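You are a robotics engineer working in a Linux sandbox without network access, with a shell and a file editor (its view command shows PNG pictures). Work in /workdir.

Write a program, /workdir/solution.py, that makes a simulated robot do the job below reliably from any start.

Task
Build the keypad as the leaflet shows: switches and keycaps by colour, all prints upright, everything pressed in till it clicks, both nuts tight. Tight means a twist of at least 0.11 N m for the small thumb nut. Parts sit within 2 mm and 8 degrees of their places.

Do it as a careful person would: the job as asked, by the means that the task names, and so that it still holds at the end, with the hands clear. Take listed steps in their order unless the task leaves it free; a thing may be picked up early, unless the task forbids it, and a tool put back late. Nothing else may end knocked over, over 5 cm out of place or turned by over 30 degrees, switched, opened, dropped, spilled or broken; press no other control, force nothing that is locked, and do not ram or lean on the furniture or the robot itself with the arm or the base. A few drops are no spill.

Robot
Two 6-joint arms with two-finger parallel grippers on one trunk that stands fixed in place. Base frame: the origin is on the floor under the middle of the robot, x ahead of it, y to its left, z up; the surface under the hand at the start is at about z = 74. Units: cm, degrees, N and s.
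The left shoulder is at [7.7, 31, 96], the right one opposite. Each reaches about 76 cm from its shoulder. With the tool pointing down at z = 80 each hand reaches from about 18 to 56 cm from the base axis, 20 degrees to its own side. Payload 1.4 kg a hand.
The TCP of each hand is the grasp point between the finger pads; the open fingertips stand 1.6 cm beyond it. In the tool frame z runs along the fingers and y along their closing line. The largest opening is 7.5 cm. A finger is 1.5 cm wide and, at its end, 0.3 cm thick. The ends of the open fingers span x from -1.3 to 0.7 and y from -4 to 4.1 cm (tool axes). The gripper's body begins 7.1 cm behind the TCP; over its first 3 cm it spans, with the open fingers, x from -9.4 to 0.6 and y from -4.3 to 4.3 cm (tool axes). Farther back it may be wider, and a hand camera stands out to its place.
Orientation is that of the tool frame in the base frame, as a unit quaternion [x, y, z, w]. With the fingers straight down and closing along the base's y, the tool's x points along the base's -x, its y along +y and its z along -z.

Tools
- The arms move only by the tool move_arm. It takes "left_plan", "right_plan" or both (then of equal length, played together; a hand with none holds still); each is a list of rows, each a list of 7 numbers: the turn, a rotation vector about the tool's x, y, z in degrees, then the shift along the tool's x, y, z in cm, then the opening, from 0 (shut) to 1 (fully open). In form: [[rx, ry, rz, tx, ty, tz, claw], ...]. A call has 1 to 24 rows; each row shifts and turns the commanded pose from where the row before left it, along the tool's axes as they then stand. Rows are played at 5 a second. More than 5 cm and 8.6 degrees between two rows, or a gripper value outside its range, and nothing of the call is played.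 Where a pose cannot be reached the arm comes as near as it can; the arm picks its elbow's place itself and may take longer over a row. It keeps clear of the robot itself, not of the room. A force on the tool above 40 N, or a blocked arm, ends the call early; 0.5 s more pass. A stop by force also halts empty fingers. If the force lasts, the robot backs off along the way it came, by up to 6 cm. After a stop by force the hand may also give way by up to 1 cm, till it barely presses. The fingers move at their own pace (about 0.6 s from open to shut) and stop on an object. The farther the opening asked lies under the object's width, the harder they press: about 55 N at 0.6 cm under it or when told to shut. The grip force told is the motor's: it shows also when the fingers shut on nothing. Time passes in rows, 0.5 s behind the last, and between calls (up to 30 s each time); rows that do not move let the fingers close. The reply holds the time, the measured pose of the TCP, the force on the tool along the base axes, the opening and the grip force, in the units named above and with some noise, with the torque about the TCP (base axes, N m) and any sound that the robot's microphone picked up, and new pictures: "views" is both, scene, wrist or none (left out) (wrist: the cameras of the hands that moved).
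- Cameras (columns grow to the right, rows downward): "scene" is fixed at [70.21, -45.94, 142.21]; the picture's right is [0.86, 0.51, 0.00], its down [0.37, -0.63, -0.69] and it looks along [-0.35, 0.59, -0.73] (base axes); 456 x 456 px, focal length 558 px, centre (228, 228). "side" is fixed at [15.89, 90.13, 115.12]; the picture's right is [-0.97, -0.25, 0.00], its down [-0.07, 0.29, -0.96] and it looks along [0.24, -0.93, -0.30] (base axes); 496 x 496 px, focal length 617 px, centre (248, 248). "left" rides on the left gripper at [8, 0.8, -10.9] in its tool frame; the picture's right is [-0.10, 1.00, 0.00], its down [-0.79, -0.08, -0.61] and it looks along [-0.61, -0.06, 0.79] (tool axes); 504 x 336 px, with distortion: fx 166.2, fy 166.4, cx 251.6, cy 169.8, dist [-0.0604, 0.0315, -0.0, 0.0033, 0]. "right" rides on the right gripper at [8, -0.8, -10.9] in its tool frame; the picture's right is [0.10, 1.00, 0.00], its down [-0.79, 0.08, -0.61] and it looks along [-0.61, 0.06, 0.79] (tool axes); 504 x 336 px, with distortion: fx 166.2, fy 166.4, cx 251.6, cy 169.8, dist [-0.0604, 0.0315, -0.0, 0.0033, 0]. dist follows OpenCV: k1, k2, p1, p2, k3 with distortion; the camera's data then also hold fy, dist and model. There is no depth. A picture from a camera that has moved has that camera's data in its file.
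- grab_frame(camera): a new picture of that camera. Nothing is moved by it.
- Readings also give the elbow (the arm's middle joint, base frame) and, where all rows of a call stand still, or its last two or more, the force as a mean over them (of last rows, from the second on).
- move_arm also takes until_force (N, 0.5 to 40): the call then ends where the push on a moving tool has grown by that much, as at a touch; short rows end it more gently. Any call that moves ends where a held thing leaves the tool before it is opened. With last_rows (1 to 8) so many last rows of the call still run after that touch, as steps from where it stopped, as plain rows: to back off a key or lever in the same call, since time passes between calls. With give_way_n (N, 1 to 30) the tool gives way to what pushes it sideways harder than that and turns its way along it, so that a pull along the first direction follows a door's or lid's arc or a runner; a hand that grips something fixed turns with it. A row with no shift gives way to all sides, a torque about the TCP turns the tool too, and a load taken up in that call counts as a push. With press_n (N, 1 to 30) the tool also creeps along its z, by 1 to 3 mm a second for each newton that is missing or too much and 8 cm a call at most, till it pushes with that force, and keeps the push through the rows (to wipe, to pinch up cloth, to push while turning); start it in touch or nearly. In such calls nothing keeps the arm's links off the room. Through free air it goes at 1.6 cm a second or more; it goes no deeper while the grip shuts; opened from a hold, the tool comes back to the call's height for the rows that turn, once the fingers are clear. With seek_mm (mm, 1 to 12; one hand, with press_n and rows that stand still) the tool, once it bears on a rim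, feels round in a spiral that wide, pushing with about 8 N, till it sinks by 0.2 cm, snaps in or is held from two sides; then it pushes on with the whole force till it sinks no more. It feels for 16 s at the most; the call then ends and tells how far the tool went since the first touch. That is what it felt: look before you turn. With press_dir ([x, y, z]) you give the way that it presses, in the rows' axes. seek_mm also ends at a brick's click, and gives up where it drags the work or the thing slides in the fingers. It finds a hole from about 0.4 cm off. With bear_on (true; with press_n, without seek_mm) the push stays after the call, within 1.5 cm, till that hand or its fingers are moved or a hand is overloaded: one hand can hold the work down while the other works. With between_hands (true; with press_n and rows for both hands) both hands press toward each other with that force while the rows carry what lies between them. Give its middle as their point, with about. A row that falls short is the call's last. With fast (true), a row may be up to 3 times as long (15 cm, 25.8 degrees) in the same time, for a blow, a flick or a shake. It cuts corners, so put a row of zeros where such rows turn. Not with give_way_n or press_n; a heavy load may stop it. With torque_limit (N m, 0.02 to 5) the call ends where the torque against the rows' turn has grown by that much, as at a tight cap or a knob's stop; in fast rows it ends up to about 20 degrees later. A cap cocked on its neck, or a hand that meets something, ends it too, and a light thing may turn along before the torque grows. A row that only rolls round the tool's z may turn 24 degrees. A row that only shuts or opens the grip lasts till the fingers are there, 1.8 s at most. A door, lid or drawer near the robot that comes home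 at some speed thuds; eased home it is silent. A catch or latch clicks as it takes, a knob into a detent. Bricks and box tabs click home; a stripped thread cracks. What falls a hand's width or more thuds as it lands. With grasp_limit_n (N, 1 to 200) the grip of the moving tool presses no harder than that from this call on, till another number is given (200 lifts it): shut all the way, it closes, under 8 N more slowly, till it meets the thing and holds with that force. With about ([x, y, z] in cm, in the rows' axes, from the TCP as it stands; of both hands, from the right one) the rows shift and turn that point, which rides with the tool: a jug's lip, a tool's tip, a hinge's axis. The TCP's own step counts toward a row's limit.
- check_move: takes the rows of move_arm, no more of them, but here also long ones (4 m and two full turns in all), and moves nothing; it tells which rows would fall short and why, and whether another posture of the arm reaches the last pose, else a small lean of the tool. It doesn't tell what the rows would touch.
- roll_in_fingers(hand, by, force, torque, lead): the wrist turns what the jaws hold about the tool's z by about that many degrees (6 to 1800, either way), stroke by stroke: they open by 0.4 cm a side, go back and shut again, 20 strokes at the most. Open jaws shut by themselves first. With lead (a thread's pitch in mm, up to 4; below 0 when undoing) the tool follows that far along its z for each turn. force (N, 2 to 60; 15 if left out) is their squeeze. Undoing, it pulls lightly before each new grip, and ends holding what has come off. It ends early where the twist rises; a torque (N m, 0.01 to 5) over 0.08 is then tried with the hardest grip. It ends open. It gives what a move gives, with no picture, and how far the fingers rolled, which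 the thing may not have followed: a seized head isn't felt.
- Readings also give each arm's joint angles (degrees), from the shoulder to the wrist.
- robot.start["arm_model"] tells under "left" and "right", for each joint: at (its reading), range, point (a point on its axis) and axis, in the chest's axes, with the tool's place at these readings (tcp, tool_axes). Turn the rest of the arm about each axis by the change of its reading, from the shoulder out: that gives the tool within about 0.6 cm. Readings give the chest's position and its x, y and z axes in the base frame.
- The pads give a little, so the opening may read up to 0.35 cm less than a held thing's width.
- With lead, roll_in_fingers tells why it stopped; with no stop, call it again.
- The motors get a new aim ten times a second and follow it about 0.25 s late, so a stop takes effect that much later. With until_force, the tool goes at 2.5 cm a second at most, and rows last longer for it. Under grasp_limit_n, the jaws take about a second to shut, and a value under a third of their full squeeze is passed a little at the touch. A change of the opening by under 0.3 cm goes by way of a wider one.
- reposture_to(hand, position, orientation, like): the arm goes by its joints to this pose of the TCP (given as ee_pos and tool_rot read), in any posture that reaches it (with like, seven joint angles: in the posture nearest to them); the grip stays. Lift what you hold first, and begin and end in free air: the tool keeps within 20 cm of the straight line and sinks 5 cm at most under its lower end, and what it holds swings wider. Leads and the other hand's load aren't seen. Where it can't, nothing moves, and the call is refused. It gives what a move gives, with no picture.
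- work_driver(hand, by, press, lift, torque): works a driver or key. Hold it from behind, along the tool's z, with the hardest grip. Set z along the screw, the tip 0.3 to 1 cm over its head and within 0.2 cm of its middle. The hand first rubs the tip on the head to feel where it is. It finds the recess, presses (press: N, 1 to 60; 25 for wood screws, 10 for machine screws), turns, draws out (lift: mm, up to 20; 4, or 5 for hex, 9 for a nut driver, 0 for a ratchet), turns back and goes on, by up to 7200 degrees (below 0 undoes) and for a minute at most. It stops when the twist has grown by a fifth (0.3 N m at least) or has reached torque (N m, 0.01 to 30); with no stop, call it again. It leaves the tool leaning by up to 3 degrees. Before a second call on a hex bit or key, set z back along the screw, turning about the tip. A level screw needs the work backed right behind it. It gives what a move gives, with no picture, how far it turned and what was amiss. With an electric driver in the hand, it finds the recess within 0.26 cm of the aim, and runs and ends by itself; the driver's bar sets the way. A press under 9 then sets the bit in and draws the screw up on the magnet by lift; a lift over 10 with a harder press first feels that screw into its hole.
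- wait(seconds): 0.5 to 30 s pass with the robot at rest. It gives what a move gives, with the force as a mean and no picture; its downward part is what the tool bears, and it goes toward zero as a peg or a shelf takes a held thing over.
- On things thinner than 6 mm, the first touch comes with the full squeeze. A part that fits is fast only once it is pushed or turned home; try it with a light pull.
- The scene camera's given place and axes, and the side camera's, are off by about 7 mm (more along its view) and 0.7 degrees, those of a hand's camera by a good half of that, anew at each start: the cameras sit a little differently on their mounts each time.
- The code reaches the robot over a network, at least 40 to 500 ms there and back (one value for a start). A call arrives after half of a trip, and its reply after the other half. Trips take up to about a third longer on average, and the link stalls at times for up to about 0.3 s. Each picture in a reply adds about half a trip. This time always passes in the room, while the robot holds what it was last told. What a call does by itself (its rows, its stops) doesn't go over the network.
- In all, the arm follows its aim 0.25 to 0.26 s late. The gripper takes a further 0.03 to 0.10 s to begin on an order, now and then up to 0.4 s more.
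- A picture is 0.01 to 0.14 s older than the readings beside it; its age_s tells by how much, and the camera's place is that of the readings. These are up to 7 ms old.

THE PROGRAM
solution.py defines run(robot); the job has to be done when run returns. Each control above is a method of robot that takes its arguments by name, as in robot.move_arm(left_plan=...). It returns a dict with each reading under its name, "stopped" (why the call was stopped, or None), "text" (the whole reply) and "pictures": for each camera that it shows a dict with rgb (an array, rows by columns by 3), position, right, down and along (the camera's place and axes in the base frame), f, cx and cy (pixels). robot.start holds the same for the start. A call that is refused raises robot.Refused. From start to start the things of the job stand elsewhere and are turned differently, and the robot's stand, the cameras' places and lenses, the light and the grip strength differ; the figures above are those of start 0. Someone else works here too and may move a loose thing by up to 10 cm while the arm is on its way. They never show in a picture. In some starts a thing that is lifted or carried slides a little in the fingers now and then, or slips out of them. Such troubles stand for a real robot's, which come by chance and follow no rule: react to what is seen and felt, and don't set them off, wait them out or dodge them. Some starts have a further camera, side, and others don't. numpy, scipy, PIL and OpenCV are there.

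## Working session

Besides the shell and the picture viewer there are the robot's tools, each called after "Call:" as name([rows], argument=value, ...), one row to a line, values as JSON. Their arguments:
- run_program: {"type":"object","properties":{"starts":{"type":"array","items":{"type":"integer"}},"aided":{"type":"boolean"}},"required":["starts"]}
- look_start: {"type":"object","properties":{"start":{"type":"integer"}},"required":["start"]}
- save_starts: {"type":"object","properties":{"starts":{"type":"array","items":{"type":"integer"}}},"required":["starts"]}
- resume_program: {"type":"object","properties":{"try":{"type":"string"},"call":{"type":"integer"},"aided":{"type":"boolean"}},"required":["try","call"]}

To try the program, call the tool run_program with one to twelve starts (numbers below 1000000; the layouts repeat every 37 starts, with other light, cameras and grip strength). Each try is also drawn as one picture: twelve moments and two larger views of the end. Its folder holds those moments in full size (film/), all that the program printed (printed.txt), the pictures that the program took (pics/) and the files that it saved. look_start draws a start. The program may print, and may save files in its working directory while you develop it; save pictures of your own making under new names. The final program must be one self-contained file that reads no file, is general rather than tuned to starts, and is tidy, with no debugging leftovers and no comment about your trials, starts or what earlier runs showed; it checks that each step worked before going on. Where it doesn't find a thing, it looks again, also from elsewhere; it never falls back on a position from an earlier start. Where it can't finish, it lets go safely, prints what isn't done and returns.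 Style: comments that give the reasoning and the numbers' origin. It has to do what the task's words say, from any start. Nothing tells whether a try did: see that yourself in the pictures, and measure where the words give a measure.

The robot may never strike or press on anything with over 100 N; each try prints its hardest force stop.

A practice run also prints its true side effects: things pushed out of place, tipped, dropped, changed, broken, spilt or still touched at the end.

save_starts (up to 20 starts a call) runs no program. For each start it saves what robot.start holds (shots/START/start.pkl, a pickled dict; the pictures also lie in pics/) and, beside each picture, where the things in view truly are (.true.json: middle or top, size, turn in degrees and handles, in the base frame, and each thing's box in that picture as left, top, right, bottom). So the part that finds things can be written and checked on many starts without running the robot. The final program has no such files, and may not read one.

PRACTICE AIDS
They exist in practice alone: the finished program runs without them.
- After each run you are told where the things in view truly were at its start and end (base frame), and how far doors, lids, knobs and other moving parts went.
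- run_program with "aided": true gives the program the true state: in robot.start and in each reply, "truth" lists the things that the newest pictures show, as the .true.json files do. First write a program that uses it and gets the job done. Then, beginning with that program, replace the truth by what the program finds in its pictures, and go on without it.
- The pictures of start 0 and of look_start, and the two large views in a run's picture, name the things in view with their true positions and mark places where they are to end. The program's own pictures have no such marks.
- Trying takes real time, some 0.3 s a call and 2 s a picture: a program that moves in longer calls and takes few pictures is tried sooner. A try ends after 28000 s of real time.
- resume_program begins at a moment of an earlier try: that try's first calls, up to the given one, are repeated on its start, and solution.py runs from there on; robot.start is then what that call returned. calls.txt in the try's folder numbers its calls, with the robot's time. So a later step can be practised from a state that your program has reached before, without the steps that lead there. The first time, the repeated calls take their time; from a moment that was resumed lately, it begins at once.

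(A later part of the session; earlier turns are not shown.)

```bash
cd /workdir; for s in 81 47 74; do echo "== $s"; awk '/MODULES/,/KEYS/' runs/026_start$s/log.txt | grep -E "PART|heard|poke|press |IN |TROUBLE|TRUTH" | grep -v "\.\. .*the step:  |" | sed -e 's/real [0-9]* cpu [0-9]* //' | cut -c1-150; done
```

```text
== 81
PART blue switch [42.64 28.22 73.99 yaw -1.8 tilt 0.0] votes [0.] [n 454 t 901 loose 0]
   press sunk 0.36 of 0.45 F [ 1.1 -0.3  8.1] 
  IN blue switch left residual [-0.05 -0.03  0.02] [-0.05  0.03 -0.  ] [n 478 t 935 loose 0]
   poke 8 blue switch [ 0.35 -0.13  0.1 ] F [-0.9  0.2  5.8] heard: snap [n 485 t 944 loose 0]
     .. pressed F [-0.9  0.2  5.8] at [-4.49 -1.58  5.05] in the step: heard: snap | waiting: 
  TRUTH [('blue key switch', [-4.8, -1.4], 2.0, 90, 0)] base [52.2 10.1] 176
PART green switch [37.67 17.89 73.99 yaw -17.7 tilt 0.0] votes [0.] [n 488 t 948 loose 0]
   press sunk 0.46 of 0.45 F [-0.2  0.4  6.3] 
  IN green switch left residual [0.09 0.03 0.09] [ 0.06 -0.03 -0.11] [n 512 t 986 loose 0]
   poke 8 green switch [ 0.39 -0.19  0.13] F [ 1.1 -0.7  7.3] heard: snap [n 519 t 995 loose 0]
     .. pressed F [ 1.1 -0.7  7.3] at [-2.43 -1.69  5.02] in the step: heard: snap | waiting: 
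  TRUTH [('green key switch', [-2.9, -1.5], 2.0, 90, 0)] base [52.2 10.1] 176
PART yellow switch [62.98 18.41 73.97 yaw 37.8 tilt 0.1] votes [0.] [n 522 t 999 loose 0]
PART yellow switch [37.42 9.39 74.00 yaw 59.8 tilt 0.0] votes [0.] [n 540 t 1026 loose 0]
   press sunk 0.52 of 0.45 F [-1.2  0.6  6.4] 
  IN yellow switch left residual [ 0.15 -0.15  0.15] [ 0.13  0.15 -0.17] [n 567 t 1068 loose 0]
     .. opened F [-1.3  0.1  0.8] at [-0.69 -1.42  4.23] in the step: heard: snap | waiting: 
  TRUTH [('yellow key switch', [-1.0, -1.5], 2.0, -89, 0)] base [52.2 10.1] 176
PART blue cap [38.17 -0.92 74.03 yaw 84.1 tilt 0.0] votes [ 1.86  8.9   1.89 11.62] [n 571 t 1074 loose 0]
   tap aim [0. 0.] at [-0.04 -0.08 -0.36] F 4.00 heard: snap
   press sunk 0.39 of 0.19 F [0.8 0.3 7.1] 
  IN blue cap left residual [-0.03  0.1   0.3 ] [ 0.11 -0.03 -0.3 ] [n 590 t 1105 loose -1]
  TRUTH [('blue keycap', [-4.8, -1.4], 3.1, 0, 0)] base [52.2 10.1] 176
PART green cap [45.70 -4.37 74.01 yaw 18.9 tilt 0.0] votes [10.92  8.   11.17 18.31] [n 594 t 1110 loose 0]
PART green cap [37.51 -6.52 74.00 yaw 150.2 tilt 0.0] votes [20.18 12.34  9.02 12.52] [n 614 t 1142 loose 0]
   press sunk 0.28 of 0.19 F [ 0.9 -0.5  7.4] 
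   press 13 [ 1.1  0.  13.5] heard: snap, pop, pop
  IN green cap left residual [0.13 0.1  0.47] [-0.   -0.09 -0.49] [n 642 t 1182 loose 1]
     .. pressed F [ 1.1  0.  13.5] at [-2.7 -1.6  4.6] in the step: heard: snap, pop, pop | waiting: 
   poke 8 green cap [ 0.13 -0.2   0.08] F [ 0.7 -0.5  8.7]  [n 650 t 1193 loose 2]
   poke 14 green cap [ 0.23 -0.22  0.22] F [ 0.5  0.2 12.5]  [n 651 t 1194 loose 2]
   poke 20 green cap [ 0.34 -0.21  0.41] F [ 0.4 -0.6 20. ]  [n 652 t 1196 loose 2]
  TRUTH [('green keycap', [-2.9, -1.5], 3.1, -1, 0)] base [52.2 10.1] 176
PART yellow cap [45.78 2.09 74.01 yaw 21.2 tilt 0.0] votes [ 6.03 26.03  6.31 39.68] [n 655 t 1200 loose 2]
PART yellow cap [37.51 9.60 74.00 yaw 150.2 tilt 0.0] votes [41.14  6.22 27.07  6.51] [n 673 t 1226 loose 2]
   press sunk 0.25 of 0.19 F [-1.7 -0.1  5.3] 
   press 13 [ 1.9  0.1 12.4] heard: snap
  IN yellow cap left residual [ 0.03 -0.01  0.42] [-0.02  0.01 -0.42] [n 691 t 1254 loose 1]
     .. pressed F [ 1.9  0.1 12.4] at [-0.83 -1.48  4.73] in the step: heard: snap | waiting: 
   poke 8 yellow cap [ 0.09  0.04 -0.02] F [ 1.3 -0.8  8.9]  [n 699 t 1264 loose 2]
   poke 14 yellow cap [0.13 0.07 0.15] F [ 0.5  0.  14. ]  [n 700 t 1266 loose 2]
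   poke 20 yellow cap [ 0.17 -0.    0.35] F [ 0.4 -0.7 18.8] heard: pop [n 701 t 1268 loose 3]
     .. pressed F [ 0.4 -0.7 18.8] at [-0.93 -1.49  5.45] in the step: heard: pop | waiting: 
  TRUTH [('yellow keycap', [-1.0, -1.5], 3.1, 0, 0)] base [52.2 10.1] 176
== 47
PART blue switch [58.15 19.67 73.99 yaw 12.3 tilt 0.1] votes [0.] [n 504 t 943 loose 0]
   press sunk 0.46 of 0.45 F [ 1.3 -0.6  7.6] heard: snap, pop
  IN blue switch left residual [-0.09 -0.05  0.1 ] [ 0.07 -0.05 -0.12] [n 530 t 983 loose 0]
     .. pressed F [ 1.3 -0.6  7.6] at [-4.24 -1.58  4.11] in the step: heard: snap, pop | waiting: 
   poke 8 blue switch [0.09 0.28 0.09] F [-0.1 -2.4  8.7]  [n 541 t 996 loose 1]
   poke 14 blue switch [0.16 0.3  0.14] F [ 1.  -1.4 14.5]  [n 542 t 998 loose 1]
   poke 20 blue switch [0.21 0.35 0.21] F [ 0.1 -0.9 20.4]  [n 543 t 999 loose 1]
  TRUTH [('blue key switch', [-4.8, -1.5], 2.0, 89, 0)] base [47.1  8.7] -90
PART green switch [41.39 15.72 74.00 yaw 24.4 tilt 0.1] votes [0.] [n 546 t 1003 loose 1]
   press sunk 0.34 of 0.45 F [-0.1 -1.2  7.2] 
  IN green switch left residual [-0.03 -0.07 -0.01] [ 0.03 -0.07  0.01] [n 569 t 1033 loose 1]
   poke 8 green switch [0.24 0.04 0.04] F [-1.3 -0.6  8.9] heard: snap [n 580 t 1046 loose 1]
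     .. pressed F [-1.3 -0.6  8.9] at [-2.63 -1.8   5.03] in the step: heard: snap | waiting: 
  TRUTH [('green key switch', [-2.9, -1.5], 2.0, 89, 0)] base [47.1  8.7] -90
PART yellow switch [45.27 27.92 74.00 yaw 75.5 tilt 0.0] votes [0.] [n 583 t 1049 loose 1]
   press sunk 0.42 of 0.45 F [ 1.5 -2.1  8. ] heard: snap
  IN yellow switch left residual [-0.02 -0.02  0.07] [ 0.02 -0.02 -0.07] [n 610 t 1085 loose 0]
     .. pressed F [ 1.5 -2.1  8. ] at [-0.99 -1.61  4.12] in the step: heard: snap | waiting: 
   poke 8 yellow switch [0.09 0.02 0.01] F [ 0.7 -1.  10.3]  [n 619 t 1096 loose 1]
   poke 14 yellow switch [ 0.14 -0.05  0.08] F [-0.5  0.  13.5]  [n 620 t 1097 loose 1]
   poke 20 yellow switch [0.21 0.   0.15] F [ 0.1  0.  21.1]  [n 621 t 1099 loose 1]
  TRUTH [('yellow key switch', [-1.0, -1.5], 2.0, 0, 0)] base [47.1  8.7] -90
PART blue cap [40.02 2.11 74.02 yaw 20.1 tilt 0.0] votes [ 2.96 15.67  2.92 20.75] [n 624 t 1102 loose 1]
   ref aim [-0.01 -0.35] at [-0.11 -0.13 -0.26] F 0.60 heard: snap
   press sunk 0.46 of 0.19 F [ 1.3 -0.4  6.3] 
  IN blue cap left residual [-0.11 -0.09  0.09] [ 0.11 -0.09 -0.09] [n 650 t 1138 loose 1]
   poke 8 blue cap [ 0.31 -0.12  0.03] F [-0.3 -0.9 10.1]  [n 660 t 1150 loose 2]
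   poke 14 blue cap [ 0.4  -0.15  0.07] F [-0.2 -0.4 14.9]  [n 661 t 1152 loose 2]
   poke 20 blue cap [ 0.46 -0.14  0.15] F [-0.2  0.6 21. ]  [n 662 t 1153 loose 2]
  TRUTH [('blue keycap', [-4.8, -1.5], 3.1, -1, 0)] base [47.1  8.7] -90
PART green cap [60.83 0.46 73.98 yaw 46.3 tilt 0.0] votes [ 8.97  7.36  8.88 10.04] [n 665 t 1157 loose 2]
PART green cap [31.31 5.80 74.00 yaw -0.8 tilt 0.0] votes [11.02  9.63  7.83  9.5 ] [n 687 t 1191 loose 2]
   ref aim [-0.01 -0.35] at [-0.12 -0.26 -0.32] F 0.80 heard: snap
  TROUBLE the green cap finds no hole [n 774 t 1327 loose 2]
PART green cap [40.73 14.15 74.00 yaw -0.7 tilt 0.0] votes [12.9  10.87  8.74 10.73] [n 781 t 1338 loose 2]
   press sunk 0.29 of 0.19 F [0.3 0.  8.8] 
   press 13 [ 1.  -0.4 13.2] heard: snap
  IN green cap left residual [-0.06 -0.05  0.34] [ 0.07 -0.04 -0.34] [n 807 t 1372 loose 1]
     .. pressed F [ 1.  -0.4 13.2] at [-2.92 -1.6   4.71] in the step: heard: snap | waiting: 
     .. eased F [ 1.6 -0.2  3.8] at [-2.99 -1.57  4.86] in the step: heard: pop | waiting: 
   poke 8 green cap [-0.04  0.06 -0.01] F [ 2.  -1.4 10. ]  [n 814 t 1381 loose 3]
   poke 14 green cap [ 0.   -0.01  0.03] F [-0.4 -1.  15.4]  [n 815 t 1383 loose 3]
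   poke 20 green cap [ 0.02 -0.    0.12] F [ 0.8 -0.9 20.9]  [n 816 t 1384 loose 3]
  TRUTH [('green keycap', [-2.9, -1.5], 3.1, -2, 0)] base [47.1  8.7] -90
PART yellow cap [44.04 -5.71 74.00 yaw 20.0 tilt 0.0] votes [1.48 5.9  1.39 5.34] [n 819 t 1388 loose 3]
PART yellow cap [31.74 6.26 74.00 yaw -0.3 tilt 0.0] votes [7.17 1.55 6.38 1.66] [n 844 t 1423 loose 3]
  TROUBLE the yellow cap finds no hole [n 931 t 1560 loose 3]
PART yellow cap [40.69 14.25 74.00 yaw -0.5 tilt 0.0] votes [8.17 1.71 7.14 1.84] [n 938 t 1571 loose 3]
== 74
PART blue switch [33.47 25.07 74.00 yaw -0.8 tilt 0.0] votes [0.] [n 496 t 923 loose 0]
   press sunk 0.23 of 0.45 F [-1.4  0.1  9.4] 
   press sunk 0.23 of 0.45 F [-0.9  0.6  9.9] 
   press sunk 0.22 of 0.45 F [-0.8 -0.1  9.2] 
   press sunk 0.19 of 0.45 F [-0.1  0.1  8.6] 
   press sunk 0.19 of 0.45 F [-0.3 -0.2 10.7] 
   press sunk 0.19 of 0.45 F [-0.3  0.   9. ] 
   press sunk 0.19 of 0.45 F [-1.2 -0.7  9.5] 
   press sunk 0.19 of 0.45 F [ 0.2 -1.8  8.7] 
   press sunk 0.20 of 0.45 F [-0.4 -0.3  9.4] 
   press sunk 0.20 of 0.45 F [-1.1  0.   9.3] 
   press sunk 0.20 of 0.45 F [-0.2 -0.3  9.8] 
   press sunk 0.19 of 0.45 F [-0.1 -0.7  9.2] 
   press sunk 0.19 of 0.45 F [ 0.8 -1.5  9.4] 
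   press sunk 0.17 of 0.45 F [-1.5 -1.2  9. ] 
   press sunk 0.20 of 0.45 F [-0.8 -0.5  9.8] 
   press sunk 0.20 of 0.45 F [-1.3 -0.2  9.7] 
   press sunk 0.20 of 0.45 F [-1.7  0.2  8.1] 
   press sunk 0.19 of 0.45 F [-0.3 -1.4  9.1] 
   press sunk 0.19 of 0.45 F [-0.5 -0.1  8.8] 
   press sunk 0.19 of 0.45 F [-0.7  0.1  9.7] 
   press sunk 0.19 of 0.45 F [-0.4 -0.1  8.7] 
   tap aim [-0.05 -0.15] at [ 0.    0.02 -0.27] F 5.00 heard: pop
   press sunk 0.20 of 0.45 F [-0.5 -0.2  8.6] 
   press sunk 0.20 of 0.45 F [-0.6  0.   8.6] 
   press sunk 0.21 of 0.45 F [-0.6 -0.1  9.2] 
   press sunk 0.20 of 0.45 F [-0.1  0.7  8.9] 
   press sunk 0.20 of 0.45 F [ 0.  -0.7  9.3] 
   press sunk 0.19 of 0.45 F [ 0.1 -0.6  9.3] 
  TROUBLE the blue switch finds no hole [n 613 t 1098 loose 1]
PART blue switch [39.35 16.10 74.00 yaw -0.3 tilt 0.0] votes [0.] [n 621 t 1109 loose 1]
   press sunk 0.41 of 0.45 F [ 0.5 -1.6  9.1] 
  IN blue switch left residual [0.06 0.13 0.06] [-0.06  0.13 -0.06] [n 647 t 1143 loose 1]
   poke 8 blue switch [-0.08  0.01 -0.04] F [-0.8 -0.3  9.5] heard: snap [n 655 t 1153 loose 1]
     .. pressed F [-0.8 -0.3  9.5] at [-4.65 -1.29  5.11] in the step: heard: snap | waiting: 
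  TRUTH [('blue key switch', [-4.8, -1.6], 2.0, -90, 0)] base [35.6  3.5] -77
PART green switch [39.06 21.37 73.99 yaw -16.5 tilt 0.1] votes [0.] [n 658 t 1156 loose 1]
   press sunk 0.28 of 0.45 F [ 0.7 -0.3  8.9] 
  IN green switch left residual [-0.19 -0.15  0.13] [ 0.2  -0.15 -0.13] [n 688 t 1196 loose 1]
   poke 8 green switch [-0.03 -0.11 -0.07] F [-1.2 -0.3 10.6] heard: snap [n 695 t 1204 loose 1]
     .. pressed F [-1.2 -0.3 10.6] at [-2.61 -1.6   5.14] in the step: heard: snap | waiting: 
  TRUTH [('green key switch', [-2.8, -1.6], 2.0, 90, 0)] base [35.6  3.5] -77
PART yellow switch [53.92 17.77 73.98 yaw 64.9 tilt 0.1] votes [0.] [n 698 t 1208 loose 1]
   ref aim [-0.34 -0.08] at [-0.16 -0.04 -0.4 ] F 3.60 heard: snap
   tap aim [ 0.02 -0.02] at [-0.08  0.02 -0.53] F 1.70 heard: snap
   press sunk 0.55 of 0.45 F [ 0.2 -1.2  8.2] 
  IN yellow switch left residual [-0.19 -0.05  0.16] [ 0.14 -0.04 -0.2 ] [n 745 t 1278 loose 0]
   poke 8 yellow switch [-0.12  0.34  0.08] F [-0.5 -1.   9.3]  [n 753 t 1288 loose 1]
   poke 14 yellow switch [-0.06  0.37  0.18] F [ 0.7 -1.9 16.7]  [n 754 t 1289 loose 1]
   poke 20 yellow switch [-0.02  0.44  0.25] F [-1.1 -1.1 21. ]  [n 755 t 1290 loose 1]
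  TRUTH [('yellow key switch', [-0.9, -1.5], 2.0, 0, 0)] base [35.6  3.5] -77
PART blue cap [48.86 -4.15 74.00 yaw -24.8 tilt 0.0] votes [ 2.45  9.69  2.44 11.47] [n 758 t 1294 loose 1]
  IN blue cap right residual [-0.02  0.14  0.1 ] [-0.14  0.04 -0.09] [n 811 t 1372 loose 1]
     .. opened F [-0.7 -1.5  0.6] at [-4.92 -1.63  5.09] in the step: heard: pop | waiting: 
   poke 8 blue cap [ 0.01  0.06 -0.17] F [1.  0.6 9.4] heard: snap [n 819 t 1382 loose 2]
     .. pressed F [1.  0.6 9.4] at [-4.84 -1.36  5.98] in the step: heard: snap | waiting: 
  TRUTH [('blue keycap', [-4.8, -1.6], 3.1, 0, 0)] base [35.6  3.5] -77
PART green cap [40.36 -9.18 74.01 yaw -21.0 tilt 0.0] votes [17.29 12.6  17.24 29.92] [n 822 t 1385 loose 2]
   ref aim [ 0.08 -0.34] at [ 0.03 -0.13 -0.08] F 2.40 heard: snap
  IN green cap right residual [-0.2   0.17  0.07] [-0.2  -0.17 -0.06] [n 877 t 1466 loose 1]
   poke 8 green cap [ 0.07  0.13 -0.14] F [-1.   0.4  9.5] heard: snap [n 886 t 1477 loose 1]
     .. pressed F [-1.   0.4  9.5] at [-3.1  -1.77  5.91] in the step: heard: snap | waiting: 
  TRUTH [('green keycap', [-2.8, -1.6], 3.1, -3, 0)] base [35.6  3.5] -77
PART yellow cap [32.07 -14.47 74.01 yaw -14.1 tilt 0.0] votes [ 1.73  7.76  1.75 11.43] [n 889 t 1481 loose 1]
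  IN yellow cap right residual [-0.06 -0.04  0.04] [-0.06  0.04 -0.05] [n 909 t 1507 loose 1]
```

```bash
cd /workdir; for s in 14 17 28 31 53 71; do echo "== $s"; awk '/KEYS/,/END/' runs/026_start$s/log.txt | grep -E "heard|poke|pull|push back|TRUE|gripped|push [0-9]*[02468] " | grep -v "\.\. " | sed -e 's/real [0-9]* cpu [0-9]* //' | cut -c1-170; done
```

```text
== 14
   push 0 moved 0.05 lag 0.06 F -0.90 
   push 2 moved 0.58 lag 0.13 F -0.89 
   push 4 moved 0.77 lag 0.54 F -1.99 
   push 6 moved 0.84 lag 1.09 F -3.30 
   push 8 moved 0.93 lag 1.61 F -3.50 
   push 10 moved 0.99 lag 2.17 F -4.61 
   push 12 moved 1.04 lag 2.73 F -5.61 
   push 14 moved 1.09 lag 3.29 F -6.91 
   push 15 moved 1.45 lag 3.23 F -6.91 heard: pop, pop
  TRUE [('yellow key switch', [-0.9, -1.5], 2.1, -1, 0), ('yellow keycap', [-0.9, -1.5], 3.3, 0, 0)] base [38.8 -8.9] -92
TEST poke [n 773 t 1247 loose 2]
   poke 8 yellow cap [ 0.05  0.16 -0.11] F [-1.4 -0.3  6.8]  [n 779 t 1255 loose 2]
   poke 14 yellow cap [ 0.08  0.18 -0.06] F [ 0.1  0.5 15.4]  [n 780 t 1256 loose 2]
   poke 20 yellow cap [ 0.1   0.13 -0.01] F [-0.4  0.6 21.8]  [n 781 t 1258 loose 2]
TEST pull [n 783 t 1260 loose 2]
== 17
   push 0 moved -0.04 lag 0.15 F -0.10 
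   push 2 moved 0.59 lag 0.12 F -0.98 
   push 4 moved 0.66 lag 0.65 F -1.72 
   push 6 moved 0.72 lag 1.20 F -2.67 
   push 8 moved 0.79 lag 1.74 F -3.78 
   push 10 moved 0.85 lag 2.29 F -4.24 
   push 12 moved 0.89 lag 2.85 F -4.85 
   push 13 moved 1.14 lag 2.90 F -4.27 heard: pop
  TRUE [('yellow key switch', [-1.0, -1.5], 2.1, -90, 0), ('yellow keycap', [-1.0, -1.5], 3.3, -3, 0)] base [39.7  8.7] -102
TEST poke [n 792 t 1531 loose 1]
   poke 8 yellow cap [ 0.36 -0.39 -0.01] F [0.4 0.5 9. ]  [n 799 t 1542 loose 1]
   poke 14 yellow cap [ 0.44 -0.32  0.06] F [-0.4  0.3 14.4]  [n 800 t 1544 loose 1]
   poke 20 yellow cap [ 0.49 -0.43  0.13] F [ 0.1 -0.3 18.5]  [n 801 t 1545 loose 1]
TEST pull [n 803 t 1548 loose 1]
== 28
   push 0 moved -0.00 lag 0.02 F -1.03 
   push 2 moved 0.46 lag 0.17 F -0.82 
   push 4 moved 0.79 lag 0.44 F -3.04 
   push 6 moved 0.88 lag 0.96 F -2.82 
   push 8 moved 0.97 lag 1.48 F -3.39 
   push 10 moved 1.01 lag 2.04 F -4.01 
   push 11 moved 1.35 lag 2.01 F -4.21 heard: pop
  TRUE [('yellow key switch', [-1.0, -1.5], 2.1, 90, 0), ('yellow keycap', [-1.0, -1.5], 3.3, 0, 0)] base [41.4  4.3] -87
TEST poke [n 688 t 1044 loose 1]
   poke 8 yellow cap [0.05 0.12 0.  ] F [-0.3  1.   6.1]  [n 697 t 1054 loose 1]
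   poke 14 yellow cap [0.07 0.11 0.11] F [-0.3 -0.9 14.8]  [n 698 t 1056 loose 1]
   poke 20 yellow cap [0.11 0.13 0.2 ] F [-0.4 -0.2 18.8]  [n 699 t 1057 loose 1]
TEST pull [n 701 t 1060 loose 1]
== 31
   push 0 moved -0.12 lag 0.17 F -0.30 
   push 2 moved 0.49 lag 0.15 F -2.11 
   push 4 moved 0.67 lag 0.58 F -2.30 
   push 6 moved 0.73 lag 1.13 F -3.30 
   push 8 moved 0.80 lag 1.67 F -3.40 
   push 10 moved 1.12 lag 1.95 F -4.70 heard: pop
  TRUE [('yellow key switch', [-1.0, -1.5], 2.1, -89, 0), ('yellow keycap', [-1.0, -1.5], 3.3, 0, 0)] base [42.4 10.2] -90
TEST poke [n 717 t 1164 loose 1]
   poke 8 yellow cap [ 0.11  0.07 -0.07] F [ 0.2 -1.1 10. ]  [n 723 t 1172 loose 1]
   poke 14 yellow cap [0.16 0.1  0.01] F [ 0.9 -1.1 15.2]  [n 724 t 1174 loose 1]
   poke 20 yellow cap [0.21 0.14 0.07] F [-0.7  0.1 19.7]  [n 725 t 1175 loose 1]
TEST pull [n 727 t 1178 loose 1]
   gripped 1.70 
   pull 2 rose 0.02 F [ 0.5 -0.1 -1.9] 
   pull 4 rose 0.03 F [-0.3 -1.1 -3.2] 
   pull 6 rose 0.05 F [ 0.7 -0.2 -5.8] 
   pull 8 rose 1.34 F [ 1.3 -0.2 -0.6] heard: pop
  TRUE [('blue key switch', [-4.7, -1.6], 2.0, 1, 0), ('blue keycap', [-4.7, -0.9], 4.4, 1, 2)] base [42.4 10.2] -90
   push back 3 rose 0.07 F [-1.   0.6  2.7] 
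   push back 8 rose 0.00 F [-0.5  0.2  7.5] 
   push back 14 rose -0.14 F [ 0.1  0.2 13.1] heard: snap
  TRUE [('blue key switch', [-4.7, -1.6], 2.0, 1, 0), ('blue keycap', [-4.7, -1.6], 3.1, 1, 0)] base [42.4 10.2] -90
== 53
   push 0 moved -0.12 lag 0.05 F -0.93 
   push 2 moved 0.42 lag 0.11 F -0.79 
   push 4 moved 0.73 lag 0.39 F -1.36 
   push 6 moved 0.83 lag 0.89 F -1.38 
   push 8 moved 0.90 lag 1.42 F -3.66 
   push 10 moved 0.95 lag 1.97 F -4.60 
   push 12 moved 1.28 lag 2.23 F -5.06 heard: pop
  TRUE [('yellow key switch', [-1.0, -1.5], 2.1, 90, 0), ('yellow keycap', [-1.0, -1.5], 3.3, 0, 0)] base [37.2 12.2] -86
TEST poke [n 722 t 1253 loose 1]
   poke 8 yellow cap [ 0.22  0.07 -0.02] F [-0.2  0.9  6.5]  [n 729 t 1261 loose 1]
   poke 14 yellow cap [0.28 0.08 0.08] F [-0.3  0.4 12.4]  [n 730 t 1263 loose 1]
   poke 20 yellow cap [0.33 0.05 0.15] F [-0.1 -0.5 18.2]  [n 731 t 1264 loose 1]
TEST pull [n 733 t 1267 loose 1]
   gripped 1.69 
   pull 2 rose 0.07 F [-1.2  0.4 -1.2] 
   pull 4 rose 0.09 F [ 0.1 -0.8 -4.2] 
   pull 6 rose 0.11 F [-0.8  0.4 -4.5] 
   pull 8 rose 0.32 F [-0.9  0.6 -1.6] heard: pop
   pull 10 rose 0.90 F [-1.1  1.5 -0.9] heard: pop
  TRUE [('blue key switch', [-4.8, -1.6], 2.0, 0, 0), ('blue keycap', [-4.5, -1.1], 3.9, -1, 1)] base [37.2 12.2] -86
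   push back 3 rose 0.02 F [0.2 0.  4.9] 
   push back 8 rose -0.06 F [ 0.1 -0.6  9.5] 
   push back 14 rose -0.23 F [-1.3 -1.1 14.3] heard: snap
  TRUE [('blue key switch', [-4.8, -1.6], 2.0, 0, 0), ('blue keycap', [-4.8, -1.6], 3.1, 0, 0)] base [37.2 12.2] -86
== 71
   push 0 moved 0.41 lag -0.28 F -3.69 
   push 2 moved 0.68 lag 0.06 F -3.05 
   push 4 moved 0.75 lag 0.60 F -3.49 
   push 6 moved 0.88 lag 1.08 F -3.59 
   push 8 moved 1.13 lag 1.43 F -2.95 heard: pop
  TRUE [('yellow key switch', [-1.0, -1.5], 2.1, 90, 0), ('yellow keycap', [-1.0, -1.5], 3.3, 0, 0)] base [44.7 -1.2] 104
TEST poke [n 736 t 1170 loose 1]
   poke 8 yellow cap [ 0.08  0.17 -0.02] F [-0.7  0.   9.4]  [n 747 t 1182 loose 1]
   poke 14 yellow cap [0.06 0.28 0.1 ] F [-0.1 -0.1 15. ]  [n 748 t 1183 loose 1]
   poke 20 yellow cap [0.09 0.27 0.2 ] F [-1.6  0.2 19.4]  [n 749 t 1185 loose 1]
TEST pull [n 751 t 1187 loose 1]
```

```bash
cd /workdir; for s in 14 17 22 24 28 31 53 71; do echo "== $s"; awk '/MODULES/,/KEYS/' runs/026_start$s/log.txt | grep -E "heard|poke|press |IN |TROUBLE" | grep -v "\.\. pressed" | sed -e 's/real [0-9]* cpu [0-9]* //' -e 's/residual \[[^]]*\]//' -e 's/F \[[^]]*\]//' | cut -c1-110; done
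```

```text
== 14
   tap aim [ 0.15 -0.05] at [ 0.11  0.22 -0.55] F 2.80 heard: snap
   press sunk 0.49 of 0.45  
  IN blue switch left  [-0.16  0.03 -0.14] [n 508 t 896 loose -1]
   press sunk 0.44 of 0.45  
  IN green switch right  [-0.18 -0.01 -0.09] [n 534 t 932 loose 0]
   poke 8 green switch [-0.03 -0.3  -0.12]  heard: snap [n 542 t 941 loose 0]
   tap aim [0.08 0.08] at [ 0.08  0.11 -0.54] F 2.00 heard: snap
   press sunk 0.48 of 0.45  
  IN yellow switch left  [-0.09  0.04 -0.13] [n 574 t 986 loose -1]
  IN blue cap right  [-0.13 -0.   -0.1 ] [n 623 t 1056 loose 0]
     .. opened  at [-4.83 -1.48  4.8 ] in the step: heard: pop | waiting: 
   poke 8 blue cap [-0.13 -0.01 -0.2 ]   [n 630 t 1064 loose 2]
   poke 14 blue cap [-0.13  0.03 -0.06]  heard: snap [n 631 t 1066 loose 1]
   tap aim [0. 0.] at [ 0.01 -0.03 -0.16] F 3.20 heard: snap
  IN green cap right  [-0.1 -0.1 -0.1] [n 680 t 1135 loose 0]
   poke 8 green cap [ 0.06  0.05 -0.13]  heard: snap [n 688 t 1144 loose 0]
  IN yellow cap right  [-0.16 -0.07 -0.11] [n 735 t 1209 loose 0]
   poke 8 yellow cap [ 0.12 -0.12 -0.22]   [n 743 t 1219 loose 1]
   poke 14 yellow cap [ 0.11 -0.08 -0.08]  heard: snap [n 744 t 1220 loose 0]
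== 17
   press sunk 0.31 of 0.45  
  IN blue switch left  [ 0.02 -0.04  0.04] [n 497 t 1056 loose 0]
   poke 8 blue switch [ 0.23 -0.07  0.02]  heard: snap [n 505 t 1067 loose 0]
   press sunk 0.40 of 0.45  heard: snap
  IN green switch left  [-0.1   0.   -0.05] [n 539 t 1124 loose -1]
   press sunk 0.45 of 0.45  heard: snap
  IN yellow switch left  [ 0.12 -0.05 -0.1 ] [n 573 t 1177 loose -1]
   press sunk 0.19 of 0.19  
   press 13 [-1.8  0.  11.6] heard: snap
  IN blue cap left  [ 0.02  0.08 -0.28] [n 599 t 1220 loose -1]
   press sunk 0.21 of 0.19  
   press 13 [-0.8 -0.1 11.7] heard: snap
  IN green cap left  [ 0.24 -0.13 -0.23] [n 628 t 1267 loose -1]
  TROUBLE the yellow cap finds no hole [n 718 t 1422 loose 0]
   press sunk 0.20 of 0.19  
   press 13 [ 1.   0.6 12.3] 
  IN yellow cap left  [-0.09 -0.09 -0.2 ] [n 751 t 1478 loose 0]
   poke 8 yellow cap [ 0.25 -0.41 -0.1 ]   [n 763 t 1495 loose 1]
   poke 14 yellow cap [ 0.33 -0.29  0.06]  heard: snap [n 764 t 1496 loose 0]
== 22
   press sunk 0.43 of 0.45  
  IN blue switch left  [ 0.15 -0.06 -0.08] [n 559 t 1177 loose 0]
   poke 8 blue switch [0.41 0.12 0.3 ]  heard: snap [n 571 t 1194 loose 0]
   press sunk 0.30 of 0.45  
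  IN green switch left  [ 0.07 -0.07  0.06] [n 597 t 1233 loose 0]
   poke 8 green switch [0.38 0.09 0.33]  heard: snap [n 605 t 1245 loose 0]
   press sunk 0.24 of 0.45  
   press sunk 0.25 of 0.45  
   press sunk 0.27 of 0.45  
   press sunk 0.27 of 0.45  
   press sunk 0.24 of 0.45  
   press sunk 0.24 of 0.45  
   press sunk 0.24 of 0.45  
   press sunk 0.24 of 0.45  
   press sunk 0.20 of 0.45  
   press sunk 0.20 of 0.45  
   press sunk 0.18 of 0.45  
   press sunk 0.19 of 0.45  
   press sunk 0.21 of 0.45  
   press sunk 0.18 of 0.45  
   press sunk 0.18 of 0.45  
   press sunk 0.22 of 0.45  
   press sunk 0.20 of 0.45  
  TROUBLE the yellow switch finds no hole [n 721 t 1444 loose 0]
   press sunk 0.32 of 0.45  
  IN yellow switch left  [ 0.05 -0.06  0.03] [n 752 t 1495 loose 0]
   poke 8 yellow switch [ 0.21  0.01 -0.01]  heard: snap [n 766 t 1514 loose 0]
  IN blue cap left  [-0.08 -0.03 -0.08] [n 788 t 1554 loose 0]
   poke 8 blue cap [-0.09  0.71  0.01]   [n 795 t 1565 loose 1]
   poke 14 blue cap [-0.07  0.84  0.1 ]   [n 796 t 1566 loose 1]
   poke 20 blue cap [-0.03  0.87  0.2 ]   [n 797 t 1568 loose 1]
  IN green cap left  [ 0.06 -0.03 -0.07] [n 821 t 1607 loose 1]
   poke 8 green cap [ 0.02  0.16 -0.17]   [n 832 t 1622 loose 2]
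   poke 14 green cap [ 0.06  0.19 -0.02]  heard: snap [n 833 t 1624 loose 1]
  IN yellow cap left  [ 0.09 -0.06 -0.1 ] [n 855 t 1658 loose 1]
   poke 8 yellow cap [ 0.34  0.09 -0.13]  heard: snap [n 862 t 1669 loose 1]
== 24
   press sunk 0.29 of 0.45  
  IN blue switch left  [0.   0.01 0.07] [n 608 t 1015 loose 0]
   poke 8 blue switch [-0.15 -0.02 -0.04]  heard: snap [n 620 t 1027 loose 1]
   press sunk 0.39 of 0.45  
  IN green switch left  [-0.09  0.13 -0.03] [n 650 t 1066 loose 1]
   poke 8 green switch [-0.14  0.   -0.06]  heard: snap [n 663 t 1079 loose 1]
  TROUBLE the yellow switch is not where it was [n 670 t 1087 loose 1]
   press sunk 0.47 of 0.45  heard: snap
  IN yellow switch left  [ 0.05  0.   -0.1 ] [n 696 t 1120 loose 0]
   poke 8 yellow switch [-0.05 -0.07 -0.04]   [n 707 t 1132 loose 1]
   poke 14 yellow switch [-0.02 -0.03  0.02]   [n 708 t 1134 loose 1]
   poke 20 yellow switch [-0.02  0.    0.04]   [n 709 t 1135 loose 1]
  IN blue cap right  [-0.02 -0.03 -0.07] [n 731 t 1166 loose 1]
   poke 8 blue cap [ 0.14  0.11 -0.04]  heard: snap [n 743 t 1178 loose 1]
   ref aim [-0.02 -0.35] at [-0.04 -0.11  0.  ] F 2.50 heard: pop
   tap aim [0. 0.] at [-0.04 -0.02 -0.13] F -0.20 heard: snap
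   tap aim [0.12 0.07] at [-0.16  0.13 -0.18] F 2.30 heard: pop
   tap aim [0.12 0.07] at [-0.04  0.05 -0.24] F 1.80 heard: snap
  IN green cap right  [-0.05 -0.06 -0.05] [n 794 t 1250 loose 1]
   poke 8 green cap [ 0.09  0.01 -0.19]   [n 802 t 1259 loose 2]
   poke 14 green cap [ 0.15 -0.06  0.06]  heard: snap [n 803 t 1260 loose 1]
  TROUBLE the yellow cap is not where it was [n 833 t 1299 loose 1]
  IN yellow cap left  [ 0.11 -0.2  -0.07] [n 881 t 1362 loose 1]
   poke 8 yellow cap [ 0.01 -0.11 -0.24]   [n 894 t 1375 loose 2]
   poke 14 yellow cap [ 0.08 -0.07 -0.1 ]  heard: snap [n 895 t 1377 loose 1]
== 28
   press sunk 0.46 of 0.45  heard: snap
  IN blue switch left  [-0.03 -0.01 -0.11] [n 383 t 650 loose -1]
   press sunk 0.34 of 0.45  
  IN green switch left  [-0.06  0.01  0.01] [n 412 t 687 loose 0]
   poke 8 green switch [ 0.04 -0.01 -0.06]  heard: snap [n 423 t 699 loose 0]
   press sunk 0.47 of 0.45  heard: snap
  IN yellow switch left  [-0.    0.04 -0.12] [n 449 t 733 loose -1]
   tap aim [-0.08 -0.03] at [ 0.09  0.23 -0.14] F 1.40 heard: pop
   tap aim [-0.08 -0.03] at [ 0.11  0.22 -0.25] F 0.80 heard: snap
  IN blue cap right  [-0.21  0.13 -0.06] [n 510 t 819 loose 0]
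   poke 8 blue cap [ 0.15  0.11 -0.13]  heard: snap [n 520 t 830 loose 0]
  IN green cap left  [ 0.06 -0.02 -0.09] [n 566 t 895 loose 0]
   poke 8 green cap [ 0.19 -0.16 -0.15]   [n 575 t 905 loose 1]
   poke 14 green cap [ 0.19 -0.16 -0.01]  heard: snap [n 576 t 906 loose 0]
  IN yellow cap left  [ 0.02 -0.06 -0.08] [n 654 t 1010 loose 0]
   poke 8 yellow cap [ 0.16  0.01 -0.17]   [n 663 t 1020 loose 1]
   poke 14 yellow cap [0.18 0.05 0.01]  heard: snap [n 664 t 1021 loose 0]
== 31
   press sunk 0.38 of 0.45  
  IN blue switch left  [-0.02 -0.04 -0.03] [n 504 t 888 loose 0]
   poke 8 blue switch [ 0.2   0.07 -0.03]  heard: snap [n 511 t 897 loose 0]
   press sunk 0.47 of 0.45  heard: snap
  IN green switch left  [-0.07 -0.02 -0.12] [n 536 t 931 loose -1]
   press sunk 0.28 of 0.45  
  IN yellow switch left  [ 0.19 -0.19  0.07] [n 564 t 967 loose 0]
   poke 8 yellow switch [ 0.09 -0.15 -0.07]  heard: snap [n 572 t 977 loose 0]
   press sunk 0.21 of 0.19  
   press 13 [ 0.1 -0.3 13. ] heard: snap
  IN blue cap left  [ 0.09 -0.04 -0.31] [n 613 t 1032 loose -1]
   press sunk 0.22 of 0.19  
   press 13 [ 0.2  0.4 13.1] heard: snap
  IN green cap left  [ 0.23 -0.17 -0.3 ] [n 662 t 1102 loose -1]
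   press sunk 0.24 of 0.19  
   press 13 [ 0.6  0.4 14.2] heard: snap
  IN yellow cap left  [ 0.2  -0.14 -0.34] [n 692 t 1138 loose -1]
== 53
   press sunk 0.33 of 0.45  
  IN blue switch left  [ 0.1  -0.12  0.02] [n 549 t 1023 loose 0]
   poke 8 blue switch [ 0.09 -0.02  0.  ]  heard: snap [n 557 t 1033 loose 0]
   tap aim [0.05 0.03] at [-0.04  0.02 -0.49] F -1.00 heard: snap
   press sunk 0.41 of 0.45  
  IN green switch left  [ 0.06 -0.06 -0.06] [n 582 t 1067 loose -1]
   press sunk 0.43 of 0.45  heard: snap
  IN yellow switch left  [ 0.01 -0.03 -0.08] [n 611 t 1110 loose -1]
   tap aim [-0.02  0.02] at [-0.04 -0.08 -0.22] F 2.70 heard: snap
   press sunk 0.14 of 0.19  
  IN blue cap left  [ 0.08 -0.09 -0.05] [n 644 t 1156 loose -1]
   press sunk 0.18 of 0.19  
   press 13 [ 0.4 -1.3 12.7] heard: snap
  IN green cap left  [ 0.32 -0.15 -0.27] [n 669 t 1190 loose -1]
   press sunk 0.24 of 0.19  
   press 13 [ 0.   0.1 11.8] heard: snap
  IN yellow cap left  [ 0.24 -0.17 -0.25] [n 695 t 1225 loose -1]
== 71
   press sunk 0.42 of 0.45  
  IN blue switch left  [ 0.12 -0.01 -0.07] [n 470 t 838 loose 0]
   poke 8 blue switch [ 0.53 -0.43  0.51]   [n 481 t 849 loose 1]
   poke 14 blue switch [ 0.66 -0.61  0.77]   [n 482 t 851 loose 1]
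   poke 20 blue switch [ 0.73 -0.68  0.97]   [n 483 t 852 loose 1]
   press sunk 0.29 of 0.45  
  IN green switch right  [0.15 0.04 0.06] [n 513 t 893 loose 1]
   poke 8 green switch [ 0.06 -0.01  0.02]  heard: snap [n 525 t 905 loose 1]
  TROUBLE the yellow switch is not where it was [n 534 t 918 loose 1]
   press sunk 0.52 of 0.45  heard: snap
  IN yellow switch left  [ 0.01  0.11 -0.17] [n 561 t 952 loose 0]
   poke 8 yellow switch [ 0.28 -0.12  0.14]   [n 570 t 962 loose 1]
   poke 14 yellow switch [ 0.41 -0.17  0.34]   [n 571 t 963 loose 1]
   poke 20 yellow switch [ 0.73 -0.31  0.8 ]   [n 572 t 964 loose 1]
   ref aim [-0.09  0.34] at [0.01 0.39 0.12] F 2.10 heard: snap
   press sunk 0.26 of 0.19  
  IN blue cap right  [-0.17 -0.16 -0.17] [n 607 t 1008 loose 0]
   poke 8 blue cap [ 0.17  0.08 -0.02]  heard: snap [n 614 t 1016 loose 0]
   press sunk 0.29 of 0.19  
   press 13 [ 0.3  0.4 13.8] heard: snap
  IN green cap right  [ 0.06  0.08 -0.4 ] [n 657 t 1070 loose -1]
   press sunk 0.36 of 0.19  heard: snap
  IN yellow cap right  [ 0.16  0.11 -0.27] [n 708 t 1143 loose -1]
```

```bash
cd /workdir; for s in 22 24 81; do echo "== $s"; awk '/KEYS/,/END/' runs/026_start$s/log.txt | grep -E "heard|poke|pull|push back|TRUE|gripped" | grep -v "\.\. " | sed -e 's/real [0-9]* cpu [0-9]* //' | cut -c1-170; done; cat tools/pops.py; grep -h "heard" runs/026_start47/texts.txt | cut -c1-80 | tr '\n' ';'
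```

```text
== 22
   push 10 moved 1.18 lag 1.91 F -5.01 heard: pop
  TRUE [('yellow key switch', [-0.9, -1.5], 2.1, -1, 0), ('yellow keycap', [-0.9, -1.5], 3.3, -1, 0)] base [35.8 12.9] -89
TEST poke [n 886 t 1700 loose 2]
   poke 8 yellow cap [ 0.32  0.1  -0.04] F [-1.3  0.3  8.3]  [n 892 t 1710 loose 2]
   poke 14 yellow cap [0.35 0.16 0.03] F [-1.1 -0.3 13.5]  [n 893 t 1711 loose 2]
   poke 20 yellow cap [0.41 0.24 0.09] F [ 0.1  0.3 20.1]  [n 894 t 1713 loose 2]
TEST pull [n 896 t 1716 loose 2]
   gripped 1.72 
   pull 2 rose 0.04 F [-1.3  2.  -1.1] 
   pull 4 rose 0.08 F [-0.9  0.5 -2.6] 
   pull 6 rose 0.43 F [ 0.3  0.8 -1.4] 
  TRUE [('blue key switch', [-4.7, -1.4], 2.0, 89, 0), ('blue keycap', [-5.0, -1.4], 3.7, -1, 2)] base [35.8 12.9] -89
   push back 3 rose -0.06 F [-0.7  0.   4.1] 
   push back 8 rose -0.24 F [-0.3 -0.6  8.2] 
   push back 14 rose -0.32 F [-0.7  0.5 11.5] 
   push back 22 rose -0.49 F [ 0.9  0.1 19. ] heard: snap, pop
  TRUE [('blue key switch', [-4.7, -1.4], 2.0, 89, 0), ('blue keycap', [-4.7, -1.4], 3.1, -1, 0)] base [35.8 12.9] -89
== 24
  TRUE [('yellow key switch', [-0.9, -0.4], 2.5, 93, 0), ('yellow keycap', [-0.9, -0.4], 3.6, 3, 0)] base [36.  -2.2] -90
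TEST poke [n 917 t 1399 loose 2]
   poke 8 yellow cap [ 0.03 -0.25  1.63] F [-2.3  1.3  1.4]  [n 925 t 1408 loose 2]
   poke 14 yellow cap [ 0.04 -0.21  1.71] F [-1.1  2.3  8.4]  [n 926 t 1409 loose 2]
   poke 20 yellow cap [ 0.06 -0.18  1.76] F [-3.1  0.6 13.3]  [n 927 t 1411 loose 2]
TEST pull [n 929 t 1413 loose 2]
   gripped 1.70 
   pull 2 rose 0.01 F [-0.6 -1.8 -3.3] 
   pull 4 rose 0.06 F [-1.2 -2.2 -6.1] 
   pull 6 rose 0.82 F [-0.3 -0.1  0. ] heard: pop
  TRUE [('blue key switch', [-4.8, -1.5], 2.0, 0, 0), ('blue keycap', [-5.1, -1.2], 3.9, 0, 0)] base [36.  -2.2] -90
   push back 3 rose -0.08 F [0.7 1.1 3.5] 
   push back 8 rose -0.22 F [0.2 0.7 8.3] 
   push back 14 rose -0.45 F [-0.6  0.1 11.7] heard: snap
  TRUE [('blue key switch', [-4.8, -1.5], 2.0, 0, 0), ('blue keycap', [-4.8, -1.5], 3.1, 0, 0)] base [36.  -2.2] -90
== 81
  TRUE [('yellow key switch', [-1.0, -1.5], 2.1, -90, 0), ('yellow keycap', [-1.0, -1.5], 3.3, -1, 0)] base [52.2 10.1] 176
TEST pull [n 727 t 1297 loose 3]
import sys,glob,re
for d in sorted(glob.glob(f'/workdir/runs/{sys.argv[1]}_start*')):
    try: T=[(int(l.split()[0]),re.findall('snap|pop',l)) for l in open(d+'/texts.txt') if 'heard' in l]
    except: continue
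    M=[(int(re.search(r'\[n (\d+)',l)[1]),' '.join(l.split()[:3 if 'switch' in l or 'cap' in l else 2])) for l in open(d+'/log.txt') if '[n ' in l and l.split()[0] in('IN','PART','pad','TROUBLE')]
    out=[];bal=0
    for n,s in T:
        m=[x for x in M if x[0]<=n][-1]; bal+=s.count('snap')-s.count('pop')
        if s: out.append(f"{m[1].replace('controller','Co').replace('display','Di') if not m[1].startswith('pad') else 'tap'}+{n-m[0]}:{'/'.join(x[0].upper() for x in s)}={bal}")
    print(d.split('start')[1],' | '.join(out))
351 712.3 move_arm ['heard: snap'];357 725.8 move_arm ['heard: pop'];363 732.5 move_arm ['heard: snap'];364 733.8 move_arm ['heard: pop'];369 739.2 move_arm ['heard: snap'];450 866.5 move_arm ['heard: snap'];454 875.4 move_arm ['heard: pop, pop'];465 890.3 move_arm ['heard: snap'];499 935.9 move_arm ['heard: snap'];530 982.9 move_arm ['heard: snap, pop'];580 1045.5 move_arm ['heard: snap'];610 1084.6 move_arm ['heard: snap'];642 1125.5 move_arm ['heard: snap'];644 1127.7 move_arm ['heard: pop'];708 1220.9 move_arm ['heard: snap'];726 1249.2 move_arm ['heard: pop'];807 1372.1 move_arm ['heard: snap'];808 1373.4 move_arm ['heard: pop'];
```

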